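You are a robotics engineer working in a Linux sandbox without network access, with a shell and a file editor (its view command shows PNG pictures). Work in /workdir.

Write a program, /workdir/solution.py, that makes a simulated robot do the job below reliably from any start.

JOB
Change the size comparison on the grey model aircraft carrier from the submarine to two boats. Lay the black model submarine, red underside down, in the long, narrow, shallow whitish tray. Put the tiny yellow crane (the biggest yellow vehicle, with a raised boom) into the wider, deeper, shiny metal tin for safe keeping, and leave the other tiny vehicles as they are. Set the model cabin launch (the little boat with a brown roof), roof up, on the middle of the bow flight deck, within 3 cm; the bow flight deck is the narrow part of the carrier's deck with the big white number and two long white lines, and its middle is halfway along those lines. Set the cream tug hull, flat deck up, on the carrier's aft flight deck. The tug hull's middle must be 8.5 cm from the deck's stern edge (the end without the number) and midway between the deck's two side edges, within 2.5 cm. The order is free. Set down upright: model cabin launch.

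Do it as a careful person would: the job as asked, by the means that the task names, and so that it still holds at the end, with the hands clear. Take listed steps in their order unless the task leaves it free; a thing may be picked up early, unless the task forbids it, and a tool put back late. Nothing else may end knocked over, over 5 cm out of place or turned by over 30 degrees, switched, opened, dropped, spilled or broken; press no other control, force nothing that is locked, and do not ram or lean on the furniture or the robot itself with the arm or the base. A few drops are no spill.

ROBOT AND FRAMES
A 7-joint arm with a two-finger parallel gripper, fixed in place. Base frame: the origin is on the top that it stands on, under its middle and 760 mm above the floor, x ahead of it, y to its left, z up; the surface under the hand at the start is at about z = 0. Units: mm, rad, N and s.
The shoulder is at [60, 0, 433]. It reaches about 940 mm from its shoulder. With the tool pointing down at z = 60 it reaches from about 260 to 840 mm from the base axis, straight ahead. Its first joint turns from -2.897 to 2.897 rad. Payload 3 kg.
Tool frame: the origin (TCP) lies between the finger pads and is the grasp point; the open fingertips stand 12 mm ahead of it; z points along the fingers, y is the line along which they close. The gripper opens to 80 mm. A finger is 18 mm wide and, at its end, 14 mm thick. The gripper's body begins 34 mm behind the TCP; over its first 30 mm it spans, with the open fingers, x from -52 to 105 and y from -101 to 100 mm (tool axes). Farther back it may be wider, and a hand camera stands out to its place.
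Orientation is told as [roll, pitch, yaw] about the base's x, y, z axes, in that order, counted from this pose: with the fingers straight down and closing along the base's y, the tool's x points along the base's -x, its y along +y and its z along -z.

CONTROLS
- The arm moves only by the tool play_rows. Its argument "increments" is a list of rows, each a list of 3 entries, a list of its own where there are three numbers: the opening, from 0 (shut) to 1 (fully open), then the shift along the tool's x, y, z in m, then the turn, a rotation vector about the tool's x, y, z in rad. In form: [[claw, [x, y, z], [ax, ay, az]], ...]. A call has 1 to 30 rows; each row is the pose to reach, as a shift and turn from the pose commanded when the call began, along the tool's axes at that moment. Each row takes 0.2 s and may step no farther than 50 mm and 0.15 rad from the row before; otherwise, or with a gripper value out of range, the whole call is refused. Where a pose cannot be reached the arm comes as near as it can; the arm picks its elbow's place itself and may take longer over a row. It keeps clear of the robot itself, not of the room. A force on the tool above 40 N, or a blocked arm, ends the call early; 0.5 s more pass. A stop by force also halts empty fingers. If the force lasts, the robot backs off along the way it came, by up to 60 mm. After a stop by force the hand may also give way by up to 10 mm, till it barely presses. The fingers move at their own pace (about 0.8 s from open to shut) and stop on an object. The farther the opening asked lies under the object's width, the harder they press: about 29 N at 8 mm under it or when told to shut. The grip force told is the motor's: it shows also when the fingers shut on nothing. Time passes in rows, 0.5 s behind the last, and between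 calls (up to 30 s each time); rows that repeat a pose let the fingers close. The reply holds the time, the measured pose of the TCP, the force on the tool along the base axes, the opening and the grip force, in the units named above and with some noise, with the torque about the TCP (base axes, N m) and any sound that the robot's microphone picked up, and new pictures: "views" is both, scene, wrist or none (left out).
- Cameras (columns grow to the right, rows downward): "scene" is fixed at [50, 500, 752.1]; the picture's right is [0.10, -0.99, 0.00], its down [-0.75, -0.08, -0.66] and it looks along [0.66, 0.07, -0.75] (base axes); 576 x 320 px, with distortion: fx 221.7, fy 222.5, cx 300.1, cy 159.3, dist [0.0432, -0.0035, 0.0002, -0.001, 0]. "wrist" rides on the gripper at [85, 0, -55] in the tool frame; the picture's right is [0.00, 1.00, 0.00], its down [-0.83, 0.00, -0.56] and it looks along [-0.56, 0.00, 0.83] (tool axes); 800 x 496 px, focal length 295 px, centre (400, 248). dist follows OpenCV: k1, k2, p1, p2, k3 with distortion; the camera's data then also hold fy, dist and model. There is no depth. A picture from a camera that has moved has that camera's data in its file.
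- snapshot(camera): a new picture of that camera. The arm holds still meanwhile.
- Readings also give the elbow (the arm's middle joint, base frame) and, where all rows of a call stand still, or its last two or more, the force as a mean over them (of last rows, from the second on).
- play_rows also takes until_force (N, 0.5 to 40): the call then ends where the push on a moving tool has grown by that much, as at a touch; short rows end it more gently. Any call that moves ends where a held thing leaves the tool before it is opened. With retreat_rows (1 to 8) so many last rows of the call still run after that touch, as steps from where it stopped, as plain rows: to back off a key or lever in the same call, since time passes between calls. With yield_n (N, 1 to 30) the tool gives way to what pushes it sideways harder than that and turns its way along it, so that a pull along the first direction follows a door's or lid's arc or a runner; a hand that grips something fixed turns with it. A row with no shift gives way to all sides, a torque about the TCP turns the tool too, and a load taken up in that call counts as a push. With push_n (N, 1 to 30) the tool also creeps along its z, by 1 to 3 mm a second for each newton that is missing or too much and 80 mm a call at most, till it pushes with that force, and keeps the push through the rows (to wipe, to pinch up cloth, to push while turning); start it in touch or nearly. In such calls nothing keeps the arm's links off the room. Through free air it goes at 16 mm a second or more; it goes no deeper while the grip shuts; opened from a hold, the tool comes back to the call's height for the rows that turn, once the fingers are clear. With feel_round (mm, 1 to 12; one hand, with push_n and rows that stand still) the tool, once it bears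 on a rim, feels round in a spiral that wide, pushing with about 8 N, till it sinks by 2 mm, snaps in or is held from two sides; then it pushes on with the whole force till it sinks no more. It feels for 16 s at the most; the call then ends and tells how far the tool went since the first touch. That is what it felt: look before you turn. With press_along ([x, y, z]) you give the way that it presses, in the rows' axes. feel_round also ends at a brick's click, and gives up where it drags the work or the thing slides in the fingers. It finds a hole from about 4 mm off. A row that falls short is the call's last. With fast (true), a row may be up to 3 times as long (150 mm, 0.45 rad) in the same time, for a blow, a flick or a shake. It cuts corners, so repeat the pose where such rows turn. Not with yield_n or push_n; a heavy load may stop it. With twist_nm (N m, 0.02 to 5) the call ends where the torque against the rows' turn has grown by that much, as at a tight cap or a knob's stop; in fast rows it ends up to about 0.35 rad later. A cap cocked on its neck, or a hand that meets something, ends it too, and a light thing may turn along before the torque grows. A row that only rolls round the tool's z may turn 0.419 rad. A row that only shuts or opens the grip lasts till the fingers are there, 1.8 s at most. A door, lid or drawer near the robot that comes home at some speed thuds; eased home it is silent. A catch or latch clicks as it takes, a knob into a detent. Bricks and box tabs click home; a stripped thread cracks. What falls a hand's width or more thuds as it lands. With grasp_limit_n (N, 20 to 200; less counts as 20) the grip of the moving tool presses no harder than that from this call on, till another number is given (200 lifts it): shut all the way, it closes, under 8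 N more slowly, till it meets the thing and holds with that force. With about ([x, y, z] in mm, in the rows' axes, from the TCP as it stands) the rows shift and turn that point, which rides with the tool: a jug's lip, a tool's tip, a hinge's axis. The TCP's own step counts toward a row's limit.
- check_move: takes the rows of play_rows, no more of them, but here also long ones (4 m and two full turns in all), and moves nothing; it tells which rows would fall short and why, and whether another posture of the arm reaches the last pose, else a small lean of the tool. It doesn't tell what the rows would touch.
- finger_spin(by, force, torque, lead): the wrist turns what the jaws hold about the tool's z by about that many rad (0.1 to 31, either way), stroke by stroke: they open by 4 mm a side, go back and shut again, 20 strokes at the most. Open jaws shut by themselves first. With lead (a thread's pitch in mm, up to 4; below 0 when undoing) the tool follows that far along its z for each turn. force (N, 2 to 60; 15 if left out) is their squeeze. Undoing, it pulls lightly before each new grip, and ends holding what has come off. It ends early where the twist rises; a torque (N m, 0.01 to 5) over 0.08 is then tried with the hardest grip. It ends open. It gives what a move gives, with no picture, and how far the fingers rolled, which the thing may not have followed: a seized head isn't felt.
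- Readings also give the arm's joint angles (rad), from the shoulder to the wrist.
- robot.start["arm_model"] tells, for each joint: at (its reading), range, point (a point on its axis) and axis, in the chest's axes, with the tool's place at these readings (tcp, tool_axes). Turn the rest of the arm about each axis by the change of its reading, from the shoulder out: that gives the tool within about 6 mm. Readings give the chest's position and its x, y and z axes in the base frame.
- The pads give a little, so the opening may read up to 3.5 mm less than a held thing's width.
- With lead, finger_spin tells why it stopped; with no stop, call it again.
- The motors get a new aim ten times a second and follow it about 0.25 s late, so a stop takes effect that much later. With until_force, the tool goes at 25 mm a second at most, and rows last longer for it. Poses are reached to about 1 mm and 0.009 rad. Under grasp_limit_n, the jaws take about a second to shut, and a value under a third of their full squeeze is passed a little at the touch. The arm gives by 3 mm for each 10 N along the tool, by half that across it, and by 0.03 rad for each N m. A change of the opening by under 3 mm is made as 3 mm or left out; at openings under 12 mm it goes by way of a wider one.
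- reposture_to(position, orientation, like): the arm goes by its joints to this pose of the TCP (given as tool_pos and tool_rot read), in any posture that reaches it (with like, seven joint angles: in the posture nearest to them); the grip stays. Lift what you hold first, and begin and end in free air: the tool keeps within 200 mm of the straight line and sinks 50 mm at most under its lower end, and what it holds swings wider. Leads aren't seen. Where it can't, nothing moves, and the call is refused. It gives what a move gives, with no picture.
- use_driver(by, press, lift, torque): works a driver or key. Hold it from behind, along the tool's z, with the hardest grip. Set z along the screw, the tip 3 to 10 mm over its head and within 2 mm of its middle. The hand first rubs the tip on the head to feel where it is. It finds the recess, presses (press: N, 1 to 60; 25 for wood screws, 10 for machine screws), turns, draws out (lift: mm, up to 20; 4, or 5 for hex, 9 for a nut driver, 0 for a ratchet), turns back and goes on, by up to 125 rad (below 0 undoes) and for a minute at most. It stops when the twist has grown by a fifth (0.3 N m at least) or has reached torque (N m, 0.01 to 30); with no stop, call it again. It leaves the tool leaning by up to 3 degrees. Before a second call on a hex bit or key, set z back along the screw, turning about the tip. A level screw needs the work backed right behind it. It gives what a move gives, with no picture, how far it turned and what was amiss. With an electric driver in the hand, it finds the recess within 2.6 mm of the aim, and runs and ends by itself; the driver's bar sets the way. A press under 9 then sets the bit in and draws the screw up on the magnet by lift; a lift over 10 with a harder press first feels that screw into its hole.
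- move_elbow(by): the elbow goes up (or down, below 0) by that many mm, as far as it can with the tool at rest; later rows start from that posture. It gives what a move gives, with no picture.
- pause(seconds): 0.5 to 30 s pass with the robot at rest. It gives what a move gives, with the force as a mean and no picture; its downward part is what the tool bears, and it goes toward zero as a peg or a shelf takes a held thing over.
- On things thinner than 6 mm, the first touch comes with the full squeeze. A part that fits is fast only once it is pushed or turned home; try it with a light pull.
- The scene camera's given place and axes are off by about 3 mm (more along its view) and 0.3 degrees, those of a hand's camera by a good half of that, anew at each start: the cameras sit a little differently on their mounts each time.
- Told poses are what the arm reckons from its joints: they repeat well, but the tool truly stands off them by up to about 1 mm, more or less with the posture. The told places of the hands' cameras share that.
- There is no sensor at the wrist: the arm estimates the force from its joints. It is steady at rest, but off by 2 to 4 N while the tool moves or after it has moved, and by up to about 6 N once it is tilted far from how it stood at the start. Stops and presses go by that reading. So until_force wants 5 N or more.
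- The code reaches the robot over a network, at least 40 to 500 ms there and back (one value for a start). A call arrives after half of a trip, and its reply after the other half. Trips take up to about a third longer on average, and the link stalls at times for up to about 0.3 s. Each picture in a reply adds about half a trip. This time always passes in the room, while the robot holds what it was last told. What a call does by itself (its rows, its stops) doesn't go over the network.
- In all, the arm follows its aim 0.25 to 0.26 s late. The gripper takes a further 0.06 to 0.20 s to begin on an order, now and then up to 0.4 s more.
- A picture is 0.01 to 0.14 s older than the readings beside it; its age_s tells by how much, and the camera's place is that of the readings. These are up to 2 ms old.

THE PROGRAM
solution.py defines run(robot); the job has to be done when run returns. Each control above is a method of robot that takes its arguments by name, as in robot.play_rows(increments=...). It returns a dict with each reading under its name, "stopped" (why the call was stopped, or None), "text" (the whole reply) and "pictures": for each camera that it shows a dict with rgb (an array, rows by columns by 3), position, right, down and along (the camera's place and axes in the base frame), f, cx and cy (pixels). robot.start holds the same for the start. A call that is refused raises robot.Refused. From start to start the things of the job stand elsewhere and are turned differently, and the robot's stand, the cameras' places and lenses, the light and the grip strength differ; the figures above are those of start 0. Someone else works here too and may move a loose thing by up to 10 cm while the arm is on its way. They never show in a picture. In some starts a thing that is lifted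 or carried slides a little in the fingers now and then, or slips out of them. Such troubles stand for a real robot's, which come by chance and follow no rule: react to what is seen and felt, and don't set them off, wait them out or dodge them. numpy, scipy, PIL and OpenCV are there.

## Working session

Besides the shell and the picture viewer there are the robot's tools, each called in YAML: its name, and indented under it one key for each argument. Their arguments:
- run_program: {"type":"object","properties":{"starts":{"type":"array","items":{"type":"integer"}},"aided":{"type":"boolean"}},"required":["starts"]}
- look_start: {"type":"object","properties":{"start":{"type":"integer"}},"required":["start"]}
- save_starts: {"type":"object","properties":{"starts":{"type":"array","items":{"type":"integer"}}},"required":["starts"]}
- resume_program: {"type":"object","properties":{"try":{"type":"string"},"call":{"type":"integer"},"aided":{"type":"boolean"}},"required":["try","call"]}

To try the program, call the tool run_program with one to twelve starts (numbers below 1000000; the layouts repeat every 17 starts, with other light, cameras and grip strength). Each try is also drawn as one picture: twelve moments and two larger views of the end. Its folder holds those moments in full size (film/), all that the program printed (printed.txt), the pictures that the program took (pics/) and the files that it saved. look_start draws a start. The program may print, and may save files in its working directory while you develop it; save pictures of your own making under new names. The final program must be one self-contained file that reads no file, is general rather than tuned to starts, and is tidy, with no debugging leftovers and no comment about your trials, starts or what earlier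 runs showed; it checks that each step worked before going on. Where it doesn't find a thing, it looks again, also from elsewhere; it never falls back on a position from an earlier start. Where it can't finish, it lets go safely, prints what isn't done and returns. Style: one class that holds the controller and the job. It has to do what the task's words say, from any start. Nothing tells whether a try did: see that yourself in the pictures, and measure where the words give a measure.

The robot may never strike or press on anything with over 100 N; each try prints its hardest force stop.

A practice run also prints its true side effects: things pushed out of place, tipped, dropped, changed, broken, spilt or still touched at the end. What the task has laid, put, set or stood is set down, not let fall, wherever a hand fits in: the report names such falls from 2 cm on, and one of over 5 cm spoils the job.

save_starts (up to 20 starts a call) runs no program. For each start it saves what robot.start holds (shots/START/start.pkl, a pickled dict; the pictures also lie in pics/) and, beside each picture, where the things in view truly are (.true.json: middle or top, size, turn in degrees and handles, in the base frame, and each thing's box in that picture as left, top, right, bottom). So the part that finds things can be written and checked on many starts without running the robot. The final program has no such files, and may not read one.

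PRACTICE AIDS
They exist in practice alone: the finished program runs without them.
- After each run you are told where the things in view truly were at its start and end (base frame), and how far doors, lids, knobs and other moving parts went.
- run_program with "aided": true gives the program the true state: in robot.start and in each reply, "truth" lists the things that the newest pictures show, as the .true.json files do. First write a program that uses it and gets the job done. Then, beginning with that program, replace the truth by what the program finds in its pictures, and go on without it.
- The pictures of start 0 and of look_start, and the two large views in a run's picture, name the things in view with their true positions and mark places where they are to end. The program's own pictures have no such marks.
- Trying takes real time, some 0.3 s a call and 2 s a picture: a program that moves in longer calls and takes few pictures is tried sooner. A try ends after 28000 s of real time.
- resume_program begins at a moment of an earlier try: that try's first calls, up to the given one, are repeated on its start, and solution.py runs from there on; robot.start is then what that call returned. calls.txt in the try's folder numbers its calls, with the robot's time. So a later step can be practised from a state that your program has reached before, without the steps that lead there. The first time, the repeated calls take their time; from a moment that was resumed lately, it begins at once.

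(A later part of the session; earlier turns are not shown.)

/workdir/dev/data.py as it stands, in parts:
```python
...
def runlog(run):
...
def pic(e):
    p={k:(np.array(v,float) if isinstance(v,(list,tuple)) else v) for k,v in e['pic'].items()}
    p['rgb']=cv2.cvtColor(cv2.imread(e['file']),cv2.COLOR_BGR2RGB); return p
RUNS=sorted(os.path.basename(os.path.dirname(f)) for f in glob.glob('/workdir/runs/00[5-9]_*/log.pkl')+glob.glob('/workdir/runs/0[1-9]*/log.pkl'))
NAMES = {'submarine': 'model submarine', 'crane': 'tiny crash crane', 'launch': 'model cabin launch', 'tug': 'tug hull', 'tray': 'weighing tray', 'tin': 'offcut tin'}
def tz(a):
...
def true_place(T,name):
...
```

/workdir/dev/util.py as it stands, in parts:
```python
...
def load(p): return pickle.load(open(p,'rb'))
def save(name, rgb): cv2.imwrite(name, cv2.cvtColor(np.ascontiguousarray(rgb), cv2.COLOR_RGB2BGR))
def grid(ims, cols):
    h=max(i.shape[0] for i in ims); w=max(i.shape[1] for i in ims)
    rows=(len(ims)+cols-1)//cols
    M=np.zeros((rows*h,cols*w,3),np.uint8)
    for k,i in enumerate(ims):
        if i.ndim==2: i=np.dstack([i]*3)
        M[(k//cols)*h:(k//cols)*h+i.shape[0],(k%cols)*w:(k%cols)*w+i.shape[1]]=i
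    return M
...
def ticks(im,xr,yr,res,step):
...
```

View /tmp/a.png

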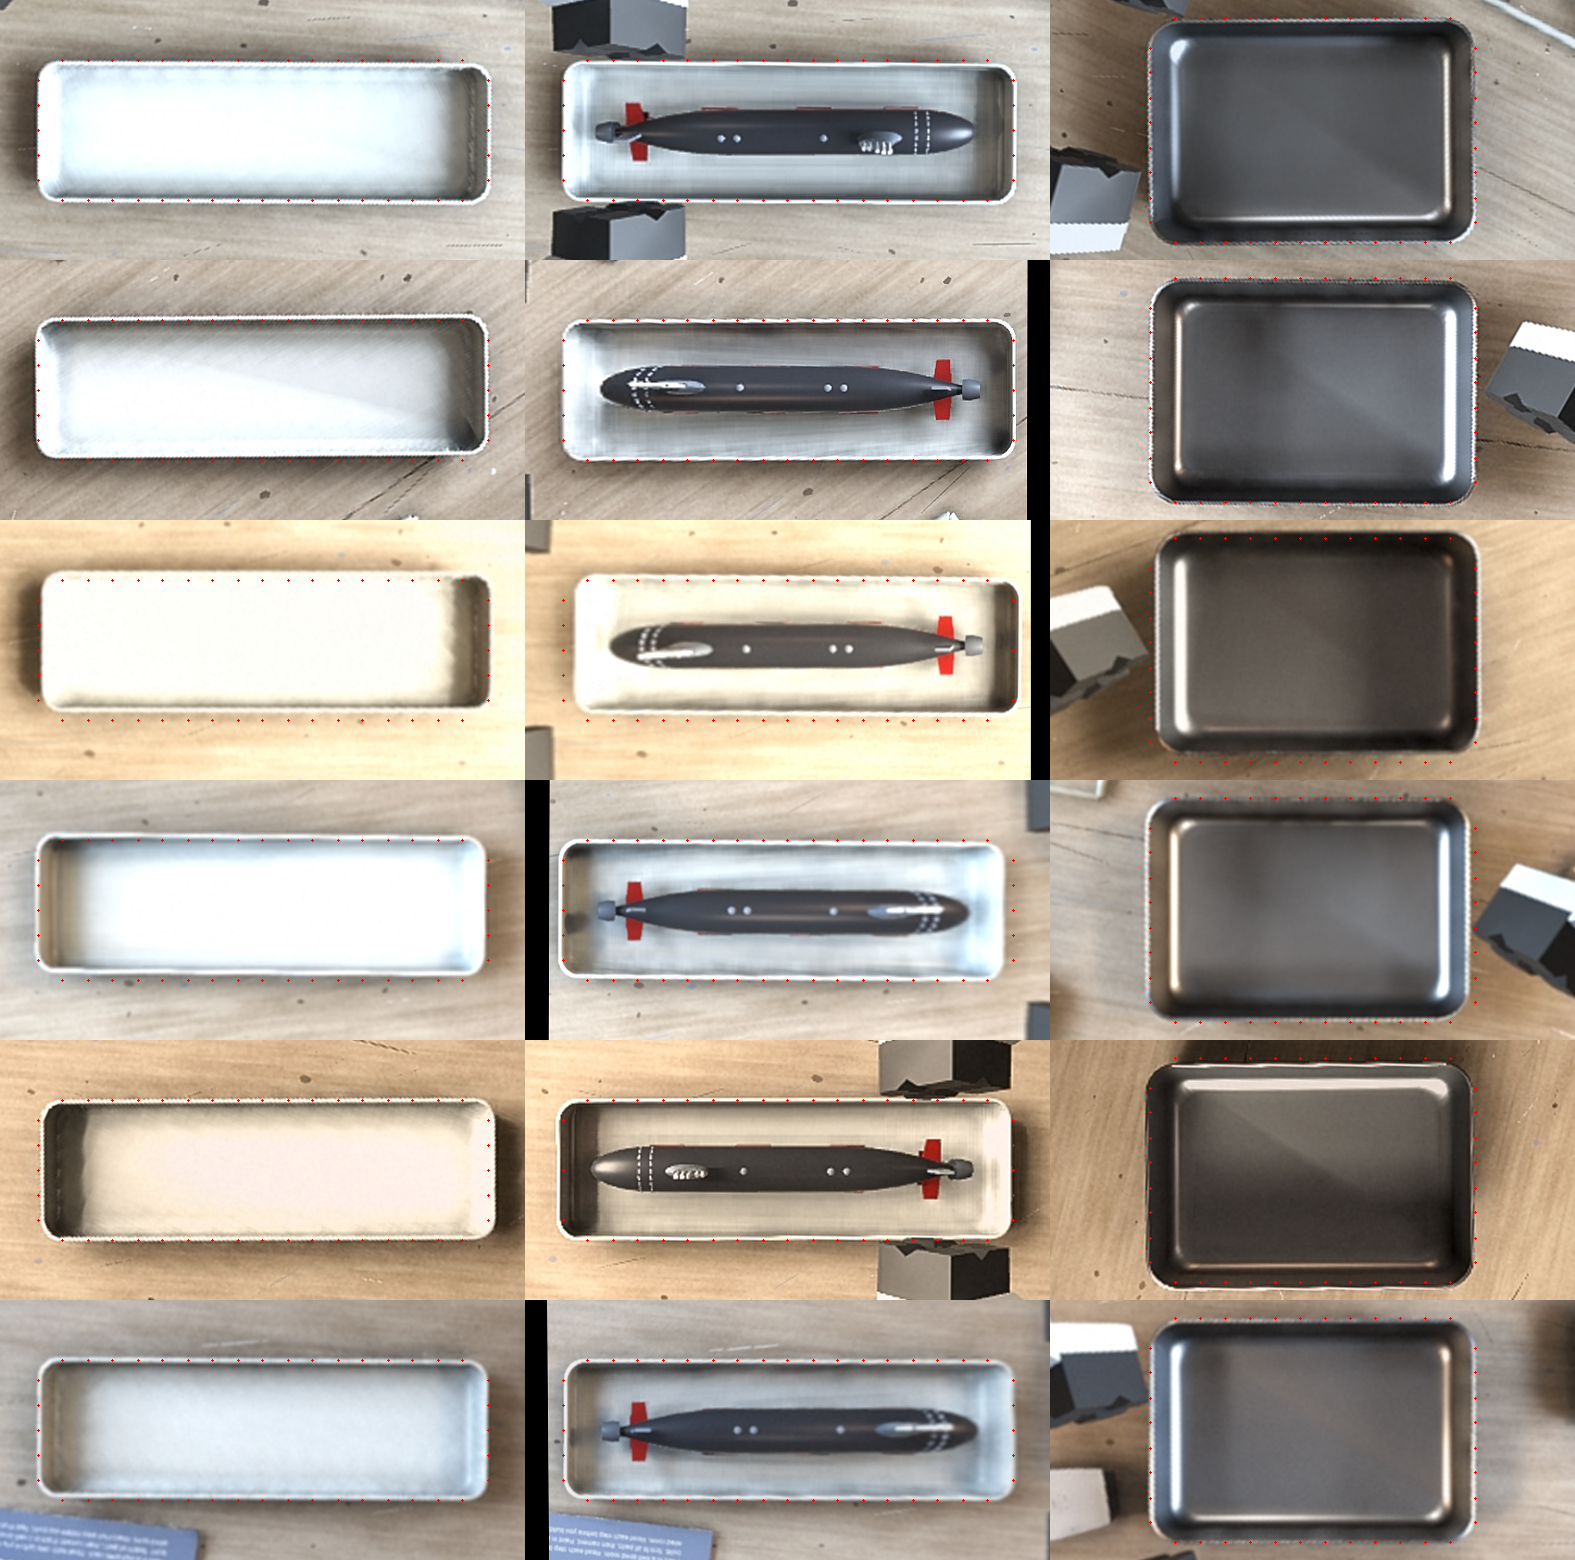

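```bash
cd /workdir/dev; python3 -c "
from data import *; from util import *
ims=[]
for run in ['006_start0','007_start23','007_start27']:
    L=runlog(run)
    for k in (0,1):
        p=pic(L[k]); ims.append(cv2.resize(p['rgb'][315:496,490:690],None,fx=2.6,fy=2.6,interpolation=cv2.INTER_CUBIC))
save('/tmp/a.png',grid(ims[0::2]+ims[1::2],3))
import pickle
print(pickle.load(open('/workdir/shots/0/start.pkl','rb'))['pictures']['wrist'].keys())
for run in RUNS[::3]:
    e=runlog(run)[0]; p=pic(e); from scipy.spatial.transform import Rotation as Ro
    R=Ro.from_euler('xyz',e['state']['tool_rot']).as_matrix()@np.diag([-1,1,-1]); print(run,((p['position']-e['state']['tool_pos'])@R).round(1),(p['along']@R).round(3),(p['right']@R).round(3),p['f'],p['cx'],p['cy'],p['rgb'].shape,e['state']['gripper_width'])
"
```

```text
dict_keys(['position', 'right', 'down', 'along', 'f', 'cx', 'cy', 'age_s', 'rgb'])
005_start0 [ 84.8  -0.  -54.9] [-0.562  0.001  0.827] [-0.001  1.    -0.001] 294.9 400.0 248.0 (496, 800, 3) 80.0
005_start8 [ 85.2   0.3 -54.8] [-0.562 -0.001  0.827] [-0.     1.     0.001] 294.9 400.0 248.0 (496, 800, 3) 80.0
006_start14 [ 85.2  -0.2 -54.9] [-0.563 -0.002  0.827] [0.    1.    0.002] 294.9 400.0 248.0 (496, 800, 3) 80.1
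006_start3 [ 84.9  -0.2 -55.2] [-0.562 -0.005  0.827] [-0.002  1.     0.004] 294.9 400.0 248.0 (496, 800, 3) 80.1
007_start14 [ 85.5  -0.1 -55. ] [-0.563 -0.001  0.826] [-0.     1.     0.001] 294.9 400.0 248.0 (496, 800, 3) 80.1
007_start21 [ 85.4  -0.4 -55.3] [-0.562  0.001  0.827] [-0.001  1.    -0.002] 294.9 400.0 248.0 (496, 800, 3) 80.0
007_start26 [ 85.4   0.3 -54.9] [-0.565 -0.002  0.825] [0.    1.    0.002] 294.9 400.0 248.0 (496, 800, 3) 80.1
007_start29 [ 85.3  -0.3 -55.2] [-0.561 -0.     0.828] [-0.001  1.    -0.   ] 294.9 400.0 248.0 (496, 800, 3) 80.0
```

View /tmp/a.png

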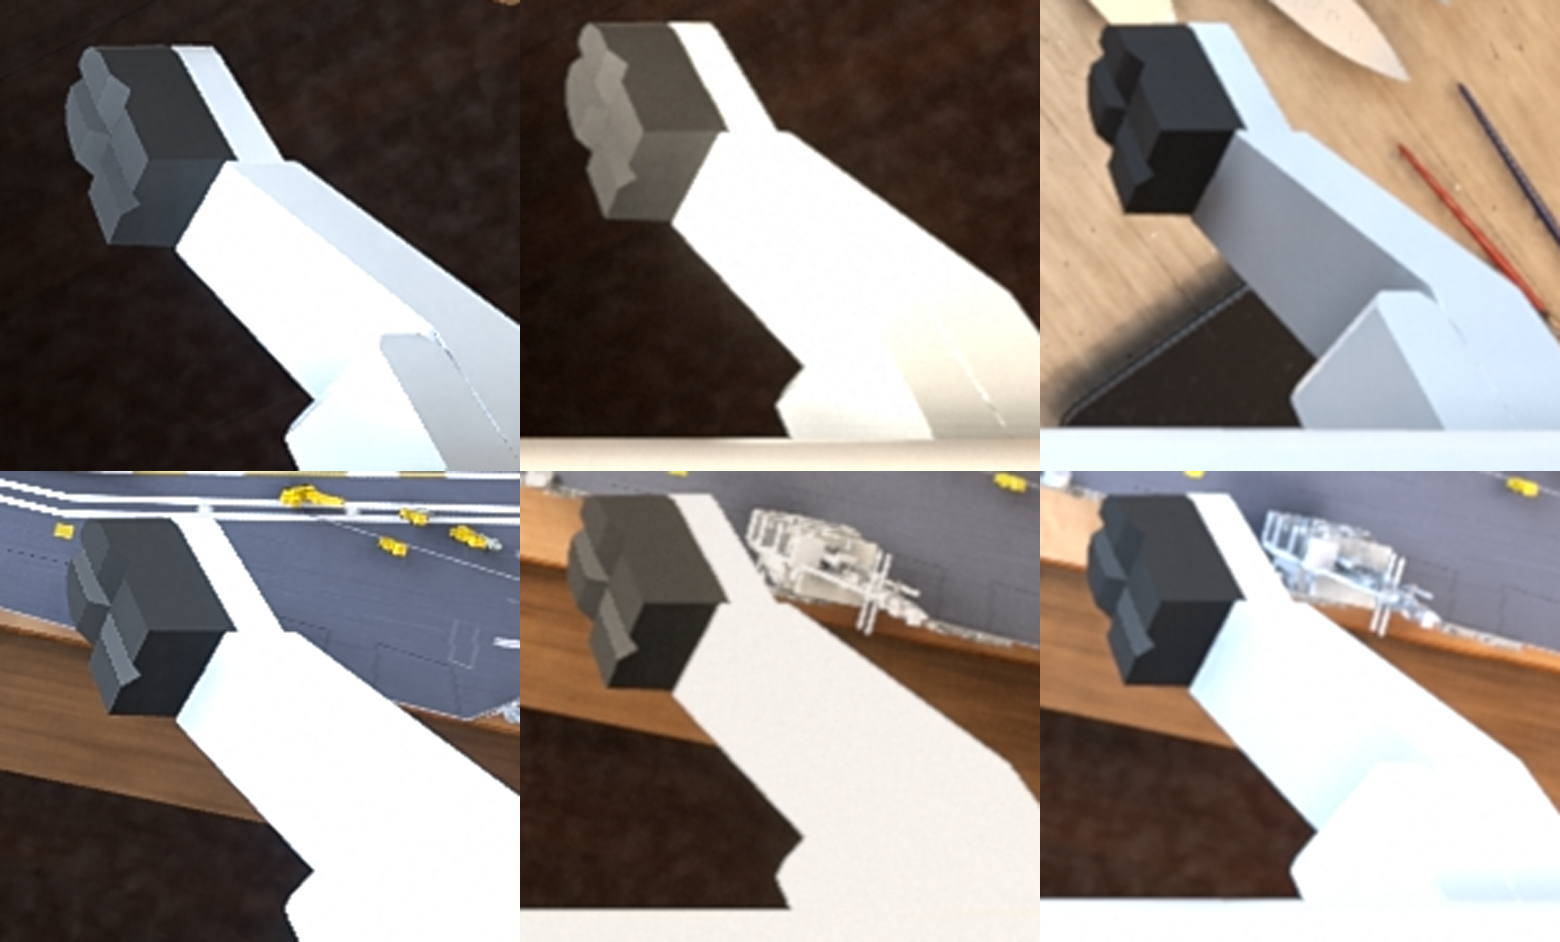

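```bash
cd /workdir/dev; cat > cal.py <<'EOF'
from data import *
from scipy.spatial.transform import Rotation as Ro
from scipy.optimize import least_squares
from scipy.ndimage import map_coordinates
C0=np.array([85,0,-55.]); AX=np.array([[0,1,0],[-0.827,0,-0.562],[-0.562,0,0.827]]); f=294.9
def back(u,v,axis,val):
    d=AX.T@[(u-400)/f,(v-248)/f,1]; return C0+d*(val-C0[axis])/d[axis]
def pr(P,off):
    c=(P-C0-off)@AX.T; return c[...,:2]/c[...,2:]*f+[400,248]
print(back(556.5,333.1,0,9),back(580.4,376.5,0,9),back(576.5,377.7,0,9),back(558.1,410.4,0,-9))
def segs(m):
    a=np.linspace(0,1,14)[:,None]
    s1=np.array([9,m[0],10.])*(1-a)+a*[9,m[1],-4]; s2=np.array([7,m[2],m[4]])*(1-a)+a*[-7,m[3],m[4]]
    return [s1,s2,s1*[1,-1,1],s2*[1,-1,1]]
def measure(g,m,off,r):
    out=[]
    for k,s in enumerate(segs(m)):
        uv=pr(s,off); t=uv[-1]-uv[0]; n=np.array([t[1],-t[0]])/np.linalg.norm(t); n*=np.sign(n[0])*(1 if k<2 else -1)
        ss=np.arange(-r,r+.01,.25); q=uv[:,None]+ss[None,:,None]*n-0.5
        p=map_coordinates(g,[q[...,1],q[...,0]],order=1); d=np.gradient(p,axis=1)
        d=cv2.GaussianBlur(d,(0,0),2,sigmaY=0.01)
        out.append((uv+ss[d.argmax(1)][:,None]*n,n))
    return out
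def res(m,off,obs): return np.concatenate([(pr(s,off)-o)@n for s,(o,n) in zip(segs(m),obs)])
m=np.array([50,50,49,49,-6.5]); ims={}
for n in range(17): ims['s%d'%n]=pickle.load(open(f'/workdir/shots/{n}/start.pkl','rb'))['pictures']['wrist']['rgb']
for run in RUNS:
    L=runlog(run); ims[run]=pic(L[0])['rgb']
    if run.endswith(('23','27')): ims[run+'b']=pic(L[1])['rgb']; ims[run+'c']=pic(L[2])['rgb']
ims={k:np.log(v.astype(np.float32).mean(2)+60) for k,v in ims.items()}
offs={k:np.zeros(3) for k in ims}
for it,r in enumerate((20,10,4,3,3)):
    obs={k:measure(g,m,offs[k],r) for k,g in ims.items()}
    for k in ims: offs[k]=least_squares(lambda o:res(m,o,obs[k]),offs[k],loss='cauchy',f_scale=r/4).x
    if it:
        K=list(ims); x=least_squares(lambda x:np.r_[np.concatenate([res(x[:5],x[5+3*i:8+3*i],obs[k]) for i,k in enumerate(K)]),10*x[5:].reshape(-1,3).mean(0)*[1,0,1]],np.r_[m,np.concatenate([offs[k] for k in K])],loss='soft_l1',f_scale=.5).x
        m=x[:5]; offs={k:x[5+3*i:8+3*i] for i,k in enumerate(K)}
print(m)
for k in ims: print(k,offs[k].round(1),np.abs(res(m,offs[k],obs[k])).mean().round(2),end='; ')
EOF
python3 cal.py
```

```text
[ 9.         50.37450527  8.10689484] [ 9.         50.40527082 -7.03527751] [ 9.         49.13630508 -7.39738794] [-9.         49.53162693 -7.18725524]
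[49.42644418 49.71209087 48.01587277 48.03039953 -5.6775567 ]
s0 [-0.1 -0.9  1.9] 0.14; s1 [-2.4 -0.4  1.3] 0.5; s2 [ 1.5 -1.  -1.1] 0.2; s3 [ 1.2 -0.5 -0.3] 0.13; s4 [-0.7 -0.4  1.7] 0.21; s5 [ 0.2 -0.5 -0.6] 0.13; s6 [1.5 0.9 0.9] 0.19; s7 [-0.2  1.2  1.4] 0.23; s8 [ 1.6 -0.9 -0.5] 0.16; s9 [ 1.5  0.5 -1.9] 0.21; s10 [-0.4  0.9  3.1] 0.24; s11 [-1.   1.7  1.2] 0.32; s12 [-1.4 -0.8  1. ] 0.16; s13 [ 1.1  0.6 -0.1] 0.12; s14 [-1.4  0.9  0. ] 0.16; s15 [ 1.8  1.4 -3.8] 0.2; s16 [-0.7 -0.6  2.1] 0.22; 005_start0 [-0.1 -0.9  1.9] 0.17; 005_start1 [-2.4 -0.4  1.3] 0.5; 005_start2 [ 1.4 -1.  -1.1] 0.22; 005_start8 [ 1.5 -0.9 -0.6] 0.2; 006_start0 [-0.1 -0.9  1.9] 0.17; 006_start1 [-2.4 -0.4  1.3] 0.5; 006_start14 [-1.4  0.9 -0. ] 0.12; 006_start15 [ 1.9  1.4 -3.8] 0.18; 006_start2 [ 1.4 -1.  -1.1] 0.22; 006_start3 [ 1.2 -0.5 -0.3] 0.13; 006_start5 [ 0.  -0.5 -0.6] 0.14; 006_start8 [ 1.5 -0.9 -0.6] 0.21; 007_start14 [-1.4  0.9 -0. ] 0.14; 007_start15 [ 1.9  1.4 -3.8] 0.18; 007_start18 [-0.7 -3.8 -0.2] 0.19; 007_start21 [ 0.1 -0.7  1.5] 0.17; 007_start23 [-1.6  1.4 -0.4] 0.13; 007_start23b [-1.6  1.4 -0.4] 0.15; 007_start23c [-1.5  1.4 -0.4] 0.13; 007_start24 [ 1.4 -1.2 -1.9] 0.18; 007_start26 [-1.3  0.8  2.4] 0.17; 007_start27 [-0.9  1.1 -1.3] 0.33; 007_start27b [-0.9  1.1 -1.4] 0.23; 007_start27c [-0.9  1.1 -1.4] 0.2; 007_start28 [ 0.5 -1.5  1.5] 0.34; 007_start29 [1.4 0.7 0.6] 0.16; 007_start30 [-2.  -1.2  1.3] 0.19; 007_start33 [ 3.  -0.1 -0.4] 0.2; 
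```

```bash
cd /workdir/dev; cat > eyes.py <<'EOF'
import cv2
import numpy as np
from scipy.ndimage import map_coordinates, maximum_filter
from scipy.spatial.transform import Rotation

DOWN = np.diag([-1.0, 1.0, -1.0])
CAMERA_AT = np.array([85.0, 0.0, -55.0])
CAMERA_AXES = np.array([[0.0, 1.0, 0.0], [-0.827, 0.0, -0.562], [-0.562, 0.0, 0.827]])
TINTS = {'bright': (1 / 3, 1 / 3, 1 / 3), 'dark': (-1 / 3, -1 / 3, -1 / 3), 'blue': (-1, 0, 1), 'red': (1, -1, 0), 'yellow': (0.3, 0.7, -1)}

def wrap(a): return (a + np.pi) % (2 * np.pi) - np.pi
def turn_z(a):
    c, s = np.cos(a), np.sin(a)
    return np.array([[c, -s, 0], [s, c, 0], [0, 0, 1.0]])
def placed(place, points):
    R = turn_z(place[3])
    if len(place) > 4:
        c, s = np.cos(place[4]), np.sin(place[4])
        points = (np.asarray(points, float) - [0, 0, 8.8]) @ np.array([[1, 0, 0], [0, c, s], [0, -s, c]]) + [0, 0, 8.8]
    return np.asarray(points, float) @ R.T + place[:3]
def box(x0, x1, y0, y1, z0, z1): return np.array([[x, y, z] for x in (x0, x1) for y in (y0, y1) for z in (z0, z1)], float)
def rim(a, b, r, z):
    return np.array([[sx * (a - r + r * np.cos(t)), sy * (b - r + r * np.sin(t)), z] for sx in (1, -1) for sy in (1, -1) for t in np.radians([0, 30, 60, 90])])
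def stripe(x0, y0, x1, y1, w):
    return np.array([[x0, y0 - w / 2, 0], [x1, y1 - w / 2, 0], [x1, y1 + w / 2, 0], [x0, y0 + w / 2, 0]], float)
def mirrored(side): return np.array([[x, s * y, z] for x, y, z in side for s in (1, -1)], float)
def spindle(profile, z): return np.array([[x, r * np.cos(a), z + r * np.sin(a)] for x, r in profile for a in np.arange(24) * np.pi / 12])

DECK = [(-279, 30), (-276, -28), (-250, -36), (-240, -43), (-200, -52), (-157, -54), (-155, -77), (103, -85), (148, -49), (285, -37), (285, -5), (267, -1),
        (120, 18), (106, 60), (58, 62), (18, 52), (-208, 52), (-213, 35), (-243, 30)]
LOOKS = {
    'deck': [('blue', 1, np.c_[DECK, np.zeros(len(DECK))])],
    'carrier': [('bright', 1, stripe(*s)) for s in [(104, 4.5, 232, 2.5, 3), (105, -42, 248, -31, 3), (-253, -13, -125, -14, 3), (-125, -14, 106, 28, 3), (-242, -19, -125, -22.5, 3), (-125, -22.5, 109, 23, 3)]],
    'tray': [('bright', 1, rim(90, 28, 7, 14))],
    'tin': [('dark', 1, rim(65, 45, 10, 28))],
    'tug': [('bright', 1, mirrored([(-50, 4, 15), (-46, 8, 15), (-40, 13, 15), (-32, 16.5, 15), (-22, 18, 15), (20, 18, 16), (30, 16.5, 17), (40, 12, 18), (47, 6, 19), (50, 0, 20)]))],
    'launch': [('red', 1, box(-12, 12, -7.5, 7.5, 22, 22))],
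    'submarine': [('dark', 1, spindle([(-66, 1.5), (-55, 4.3), (-40, 7.3), (-25, 8.8), (55, 8.8), (63, 7.5), (70, 4.8), (75, 0.5)], 8.8)), ('red', 1, box(-63, -56, -12, 12, 8.8, 8.8))],
    'crane': [('yellow', 1, box(-8, 6, -3, 3, 1, 9)), ('yellow', 1, np.vstack([box(1, 5, -1.5, 1.5, 9, 10), box(7, 9, -1, 1, 20, 21)]))],
}

def view_of(pic, offset=np.zeros(3), opening=80):
    axes = np.array([pic['right'], pic['down'], pic['along']], float)
    tool = axes.T @ CAMERA_AXES
    eye = np.array(pic['position'], float)
    v = dict(log=cv2.GaussianBlur(np.log(pic['rgb'].astype(np.float32) + 25), (0, 0), 0.7), rgb=pic['rgb'], axes=axes, eye=eye + tool @ offset, f=pic['f'],
             centre=np.array([pic['cx'], pic['cy']]) - 0.5, tool=tool, tcp=eye - tool @ CAMERA_AT)
    free = np.zeros(pic['rgb'].shape[:2], np.uint8); free[2:-22, 2:-2] = 1
    h = opening / 2
    for side in (1, -1):
        for part in (box(-9, 10, h - 1, h + 16, -8, 13), np.vstack([box(-9, 10, h + 8, h + 17, -7, -6), box(-11, 12, h + 8, h + 29, -40, -25)])):
            cv2.fillConvexPoly(free, cv2.convexHull(project(v, part * [1, side, 1] @ tool.T + v['tcp']).round().astype(np.int32)), 0)
    v['free'] = cv2.erode(free, np.ones((5, 5), np.uint8))
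    return v
def project(v, points):
    c = (points - v['eye']) @ v['axes'].T
    return c[..., :2] / np.maximum(c[..., 2:], 1.0) * v['f'] + v['centre']
def sample(image, uv):
    flat = uv.reshape(-1, uv.shape[-2], 2).astype(np.float32)
    return cv2.remap(image, flat, None, cv2.INTER_LINEAR).reshape(uv.shape[:-1] + image.shape[2:])

def outline(parts, place, v, gap):
    out = []
    for tint, weight, pts in parts:
        uv = project(v, placed(place, pts))
        order = np.arange(len(pts))[::-1] if pts is LOOKS['deck'][0][2] else cv2.convexHull(uv.astype(np.float32), returnPoints=False)[:, 0]
        pts, uv = pts[np.r_[order, order[0]]], uv[np.r_[order, order[0]]]
        step = np.diff(uv, axis=0); length = np.linalg.norm(step, axis=1) + 1e-9
        s = np.r_[0, np.cumsum(length)]; n = int(np.clip(s[-1] / gap, 12, 400))
        at = (np.arange(n) + 0.5) * s[-1] / n; i = np.searchsorted(s, at) - 1
        out.append(np.c_[pts[i] + (pts[i + 1] - pts[i]) * ((at - s[i]) / length[i])[:, None], step[i, ::-1] * [1, -1] / length[i, None], np.tile(TINTS[tint] + (weight,), (n, 1))])
    out = np.vstack(out)
    return out[:, :3], out[:, 3:5], out[:, 5:8], out[:, 8]

def edges_near(v, uv, normal, tint, reach):
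    s = np.arange(-reach - 1, reach + 1.01, 0.5)
    line = uv[:, None] + s[:, None] * normal[:, None]
    profile = np.einsum('nsc,nc->ns', sample(v['log'], line), tint)
    drop = profile[:, :-2] - profile[:, 2:]
    peak = (drop[:, 1:-1] >= drop[:, :-2]) & (drop[:, 1:-1] >= drop[:, 2:])
    merit = np.where(peak, np.sqrt(np.maximum(drop[:, 1:-1], 0)), 0) * np.exp(-0.5 * (s[2:-2] / reach) ** 2)
    k = merit.argmax(1) + 1; i = np.arange(len(k))
    a, b, c = drop[i, k - 1], drop[i, k], drop[i, k + 1]
    shift = s[k + 1] + 0.5 * np.clip(0.5 * (a - c) / np.minimum(a - 2 * b + c, -1e-6), -0.5, 0.5)
    seen = sample(v['free'], uv[None])[0] > 0
    return shift, np.where(merit.max(1) > 0, b * b / (b * b + 0.025 ** 2), 0) * seen, seen

def fit(parts, place, views, reaches=(8, 5, 3, 2, 2), free=(0, 1, 3)):
    place = np.array(place, float); unit = np.array([1, 1, 1, 0.02, 0.1])
    for reach in reaches:
        J, shift, weight, seen, base = [], [], [], [], []
        for v in views:
            pts, normal, tint, w = outline(parts, place, v, 3)
            uv = project(v, placed(place, pts))
            d, strength, ok = edges_near(v, uv, normal, tint, reach)
            J.append(np.stack([((project(v, placed(place + np.eye(len(place))[k] * unit[k] * 0.1, pts)) - uv) * normal).sum(1) * 10 for k in free], 1))
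            shift.append(d); weight.append(w * strength); seen.append(w * ok); base.append(w)
        J, shift, weight, seen, base = map(np.concatenate, (J, shift, weight, seen, base))
        x = np.zeros(len(free))
        for scale in (1, 0.6, 0.35, 0.35):
            w = weight / (1 + ((shift - J @ x) / (scale * reach)) ** 2) ** 2
            x = np.linalg.solve(J.T @ (J * w[:, None]) + 0.02 * np.eye(len(free)), J.T @ (w * shift))
        place[list(free)] += x * unit[list(free)]
    agree = weight * np.exp(-0.5 * ((shift - J @ x) / 0.8) ** 2)
    return place, agree.sum() / max(seen.sum(), 1), seen.sum() * len(views) / base.sum()

SEAMS = [np.linspace((9, 49.45, 10), (9, 49.7, -4), 14), np.linspace((7, 48.0, -5.7), (-7, 48.0, -5.7), 14)]
def calibrate(pic):
    v = view_of(pic); v.update(axes=CAMERA_AXES, free=np.ones_like(v['free']))
    seams = [(s * [1, side, 1], side) for s in SEAMS for side in (1, -1)]
    pts = np.vstack([s for s, _ in seams]); offset = np.zeros(3)
    for reach in (24, 12, 5, 3):
        v['eye'] = CAMERA_AT + offset
        uv = project(v, pts)
        t = uv[13::14] - uv[::14]; normal = np.repeat(t[:, ::-1] * [1, -1] / np.linalg.norm(t, axis=1)[:, None] * np.array([side for _, side in seams])[:, None], 14, 0)
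        d, w0, _ = edges_near(v, uv, normal, np.tile(TINTS['dark'], (len(pts), 1)), reach)
        J = np.stack([((project(v, pts - e) - uv) * normal).sum(1) * 10 for e in np.eye(3) * 0.1], 1)
        x = np.zeros(3)
        for scale in (1, 0.5, 0.3, 0.2):
            w = w0 / (1 + ((d - J @ x) / (scale * reach)) ** 2) ** 2
            x = np.linalg.solve(J.T @ (J * w[:, None]) + 0.02 * np.eye(3), J.T @ (w * d))
        offset += x
    return offset, np.median(np.abs(d - J @ x))

def draw(v, parts, place, r=None, s=3, col=(0, 255, 0), im=None):
    pts = outline(parts, place, v, 3)[0]; uv = project(v, placed(place, pts))
    c = (uv.min(0) + uv.max(0)) / 2; r = r or (uv.max(0) - uv.min(0)).max() / 2 + 15; s = 200 / r
    im = cv2.warpAffine(v['rgb'] // np.where(v['free'] > 0, 1, 2).astype(np.uint8)[..., None], np.array([[s, 0, s * (r - c[0])], [0, s, s * (r - c[1])]]), (400, 400), flags=cv2.INTER_CUBIC)
    for p in (uv - c + r) * s: cv2.circle(im, tuple(np.round(p).astype(int).tolist()), 1, col, -1)
    return im
EOF
cat > t1.py <<'EOF'
from data import *; from eyes import *; from util import save, grid
import sys
np.set_printoptions(suppress=True, linewidth=200, precision=1)
E={}; ims=[]
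for run in RUNS[4:]:
    L=runlog(run); off,q=calibrate(pic(L[1]))
    for tag,name in [('look_tray','tray'),('after_submarine','tray'),('look_tin','tin'),('look_carrier','carrier'),('hover_tug','tug'),('hover_launch','launch'),('hover_submarine','submarine'),('hover_crane','crane'),('near_crane','crane')]:
        es=[e for e in L if e['tag']==tag]
        if not es: continue
        e=es[-1]; t=true_place(e['truth'],name)
        row=[]
        for o in (np.zeros(3),off):
            v=view_of(pic(e),o,e['state']['gripper_width']); p,sc,seen=fit(LOOKS[name],t,[v])
            row+=list((turn_z(-t[3])@(p-t)[:3])[:2])+[np.degrees(p[3]-t[3])]
        E.setdefault((tag,name),[]).append(row+[sc*100])
        if run=='007_start23': ims.append(draw(v,LOOKS[name],p))
for k,r in E.items():
    r=np.array(r); print(k,'raw',r[:,:3].mean(0),r[:,:3].std(0),'cal',r[:,3:6].mean(0),r[:,3:6].std(0),'max',np.abs(r[:,3:6]-r[:,3:6].mean(0)).max(0),'score',r[:,6].min().round(),r[:,6].mean().round())
save('/tmp/a.png',grid(ims+[cv2.resize(v['rgb']//np.where(v['free']>0,1,2).astype(np.uint8)[...,None],(400,248))],4))
EOF
time python3 t1.py
```

```text
('look_tray', 'tray') raw [-0.1  0.2  0. ] [1.5 1.5 0.4] cal [-0.3  0.   0. ] [0.8 0.7 0.4] max [1.4 1.5 0.7] score 66.0 86.0
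('after_submarine', 'tray') raw [-0.4  0.4  0. ] [1.5 1.1 0.3] cal [-0.2  0.1  0. ] [1.1 0.5 0.3] max [2.2 1.2 0.5] score 78.0 90.0
('look_tin', 'tin') raw [-0.5 -0.3 -0. ] [1.6 1.7 0.3] cal [-0.2 -0.1  0. ] [1.  1.1 0.6] max [2.4 2.3 1.8] score 39.0 55.0
('look_carrier', 'carrier') raw [-0.9  0.6  0. ] [1.6 1.5 0.2] cal [-1.2  0.9  0. ] [1.  0.8 0.2] max [1.7 1.5 0.5] score 68.0 81.0
('hover_tug', 'tug') raw [-2.6  0.2  0.1] [1.2 1.2 0.5] cal [-2.5  0.   0.1] [1.7 0.6 0.4] max [2.9 1.2 1.2] score 49.0 67.0
('hover_launch', 'launch') raw [-2.7  0.1 -0.2] [2.1 1.3 0.3] cal [-3.7 -0.1 -0.2] [1.9 0.9 0.3] max [7.7 2.1 0.9] score 33.0 82.0
('hover_submarine', 'submarine') raw [-1.  -0.1 -0.1] [1.6 1.5 0.8] cal [-0.9  0.2 -0. ] [0.9 1.  0.6] max [2.  2.8 2.7] score 32.0 62.0
('hover_crane', 'crane') raw [ 0.2 -0.7  1.7] [1.6 1.1 4. ] cal [ 0.2 -0.7  1.2] [1.  0.5 4.8] max [ 2.6  1.  13.6] score 49.0 56.0
('near_crane', 'crane') raw [ 0.  -0.8  1.6] [1.7 1.2 3.1] cal [ 0.2 -0.7  1.1] [1.  0.5 2.7] max [2.  0.9 9.9] score 49.0 58.0
real	0m8.682s
user	0m7.714s
sys	0m0.446s
```

View /tmp/a.png

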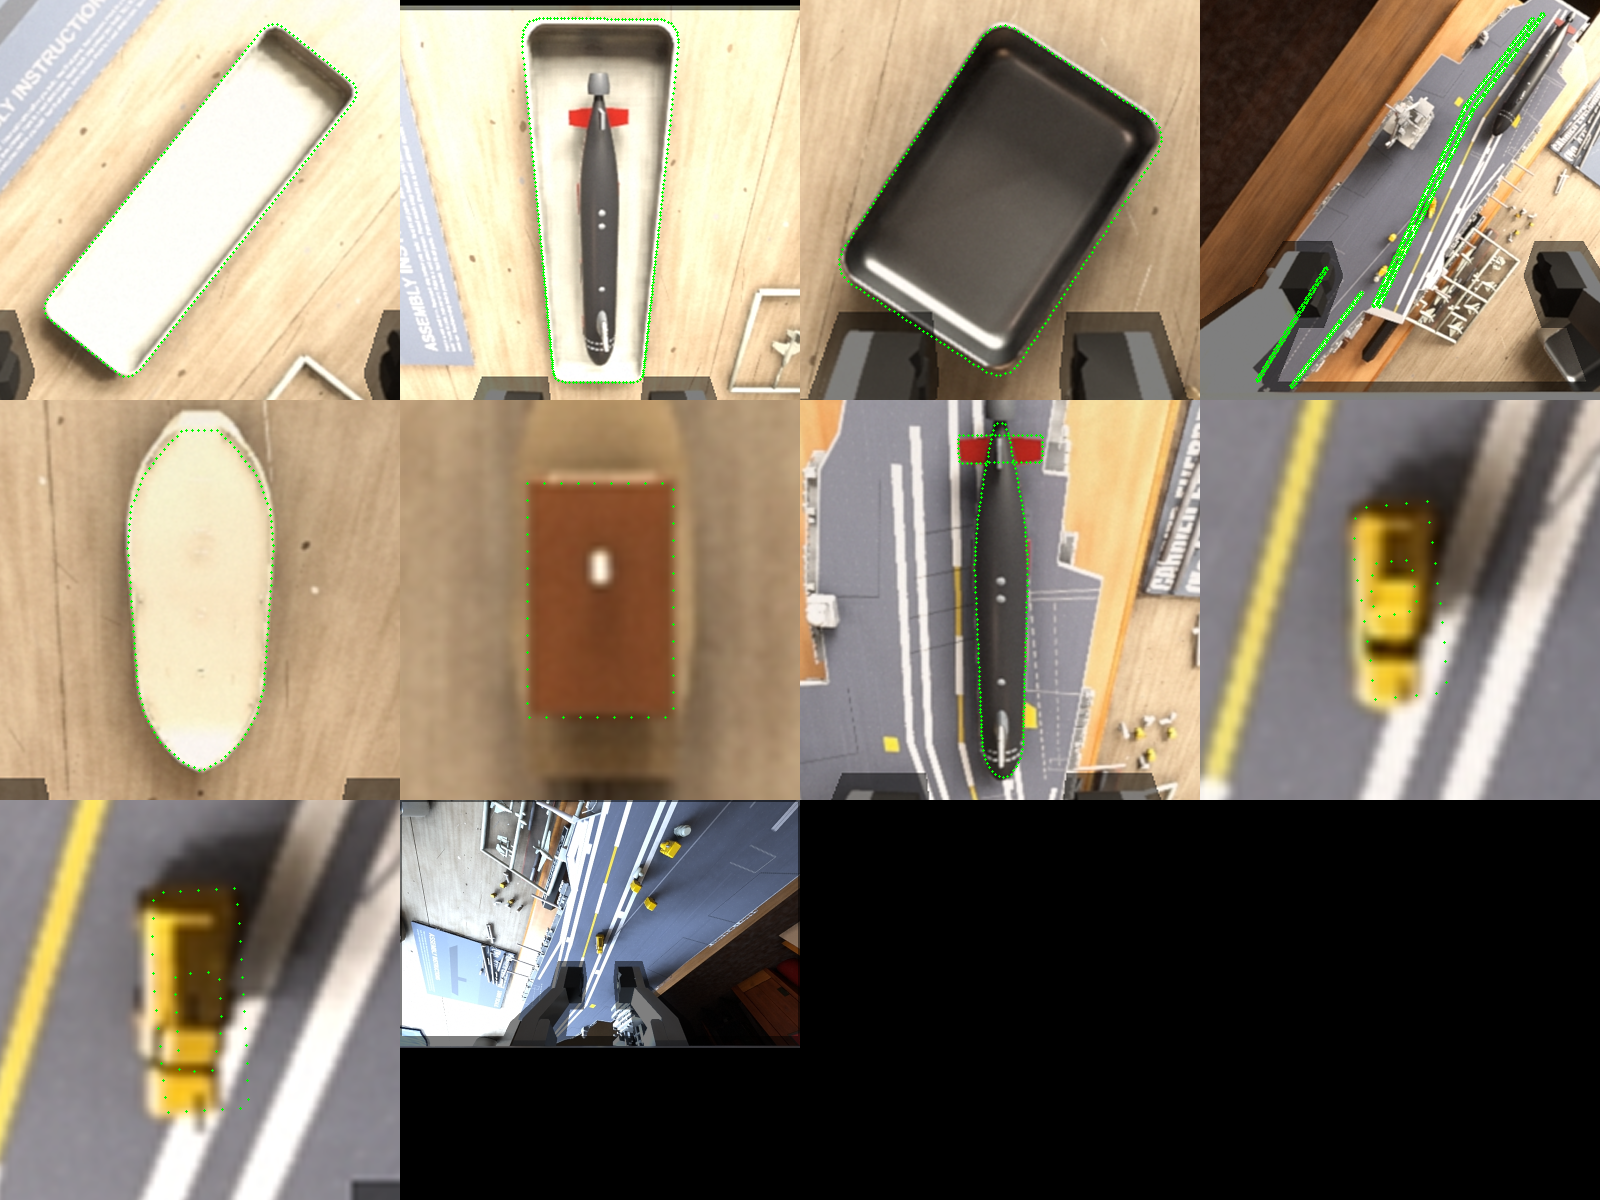

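```bash
cd /workdir/dev; cat > t2.py <<'EOF'
from data import *; from eyes import *; from util import save, grid, load, ticks
def VV(n,run):
    d=load(glob.glob(f'/workdir/runs/{run}/v*_{n}.pkl')[0]); p={k:(np.array(v,float) if isinstance(v,list) else v) for k,v in d['pic'].items()}
    return view_of(p,np.array([-0.1,-0.9,1.9]))
def plane(v,place,mode,val,xr,yr,res,step):
    X,Y=np.meshgrid(np.arange(xr[0],xr[1],res),np.arange(yr[1],yr[0],-res))
    P=np.stack([X,Y,0*X+val] if mode=='top' else [X,0*X+val,Y],-1)
    uv=project(v,placed(place,P)).astype(np.float32)
    return ticks(cv2.remap(v['rgb'],uv,None,cv2.INTER_CUBIC),xr,yr,res,step)
if __name__=='__main__':
    cr=np.array([623.3,388,82,np.radians(90+26)]); la=np.array([249,443,0,-np.pi/2]); tug=np.array([362,682,0,np.radians(95)]); sub=np.array([619,215,82,np.radians(93)])
    a,b='002_start0','003_start0'
    for n,r,p in [('cranelow',b,cr),('cranetop',b,cr),('crane2',a,cr),('launch2',a,la),('launch',a,la),('tug2',a,tug),('tug',a,tug),('sublow',b,sub),('sub2',a,sub)]: print(n,((VV(n,r)['eye']-p[:3])@turn_z(p[3])).round())
    r1=grid([plane(VV('cranelow',b),cr,'side',0,(-14,14),(-4,24),.07,4),plane(VV('cranetop',b),cr,'top',8,(-14,14),(-14,14),.07,4),plane(VV('launch2',a),la,'side',0,(-30,30),(-15,45),.15,10),plane(VV('launchtop',b),la,'top',10,(-30,30),(-30,30),.15,10)],4)
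    r2=grid([plane(VV('tug2',a),tug,'side',0,(-56,56),(-20,36),.14,10),plane(VV('tugtop',b),tug,'top',15,(-56,56),(-28,28),.14,10)],2)
    r3=plane(VV('sublow',b),sub,'side',0,(-80,80),(-4,36),.1,5)
    save('/tmp/a.png',grid([r1,r2,r3],1))
EOF
python3 t2.py
```

```text
cranelow [ 21. 141.  48.]
cranetop [ -1.  -0. 199.]
crane2 [-76.  37. 132.]
launch2 [ 84.   2. 138.]
launch [  1. -83. 137.]
tug2 [-27. 130. 114.]
tug [-96.   6. 149.]
sublow [  7. 152.  53.]
sub2 [  6. 131. 121.]
```

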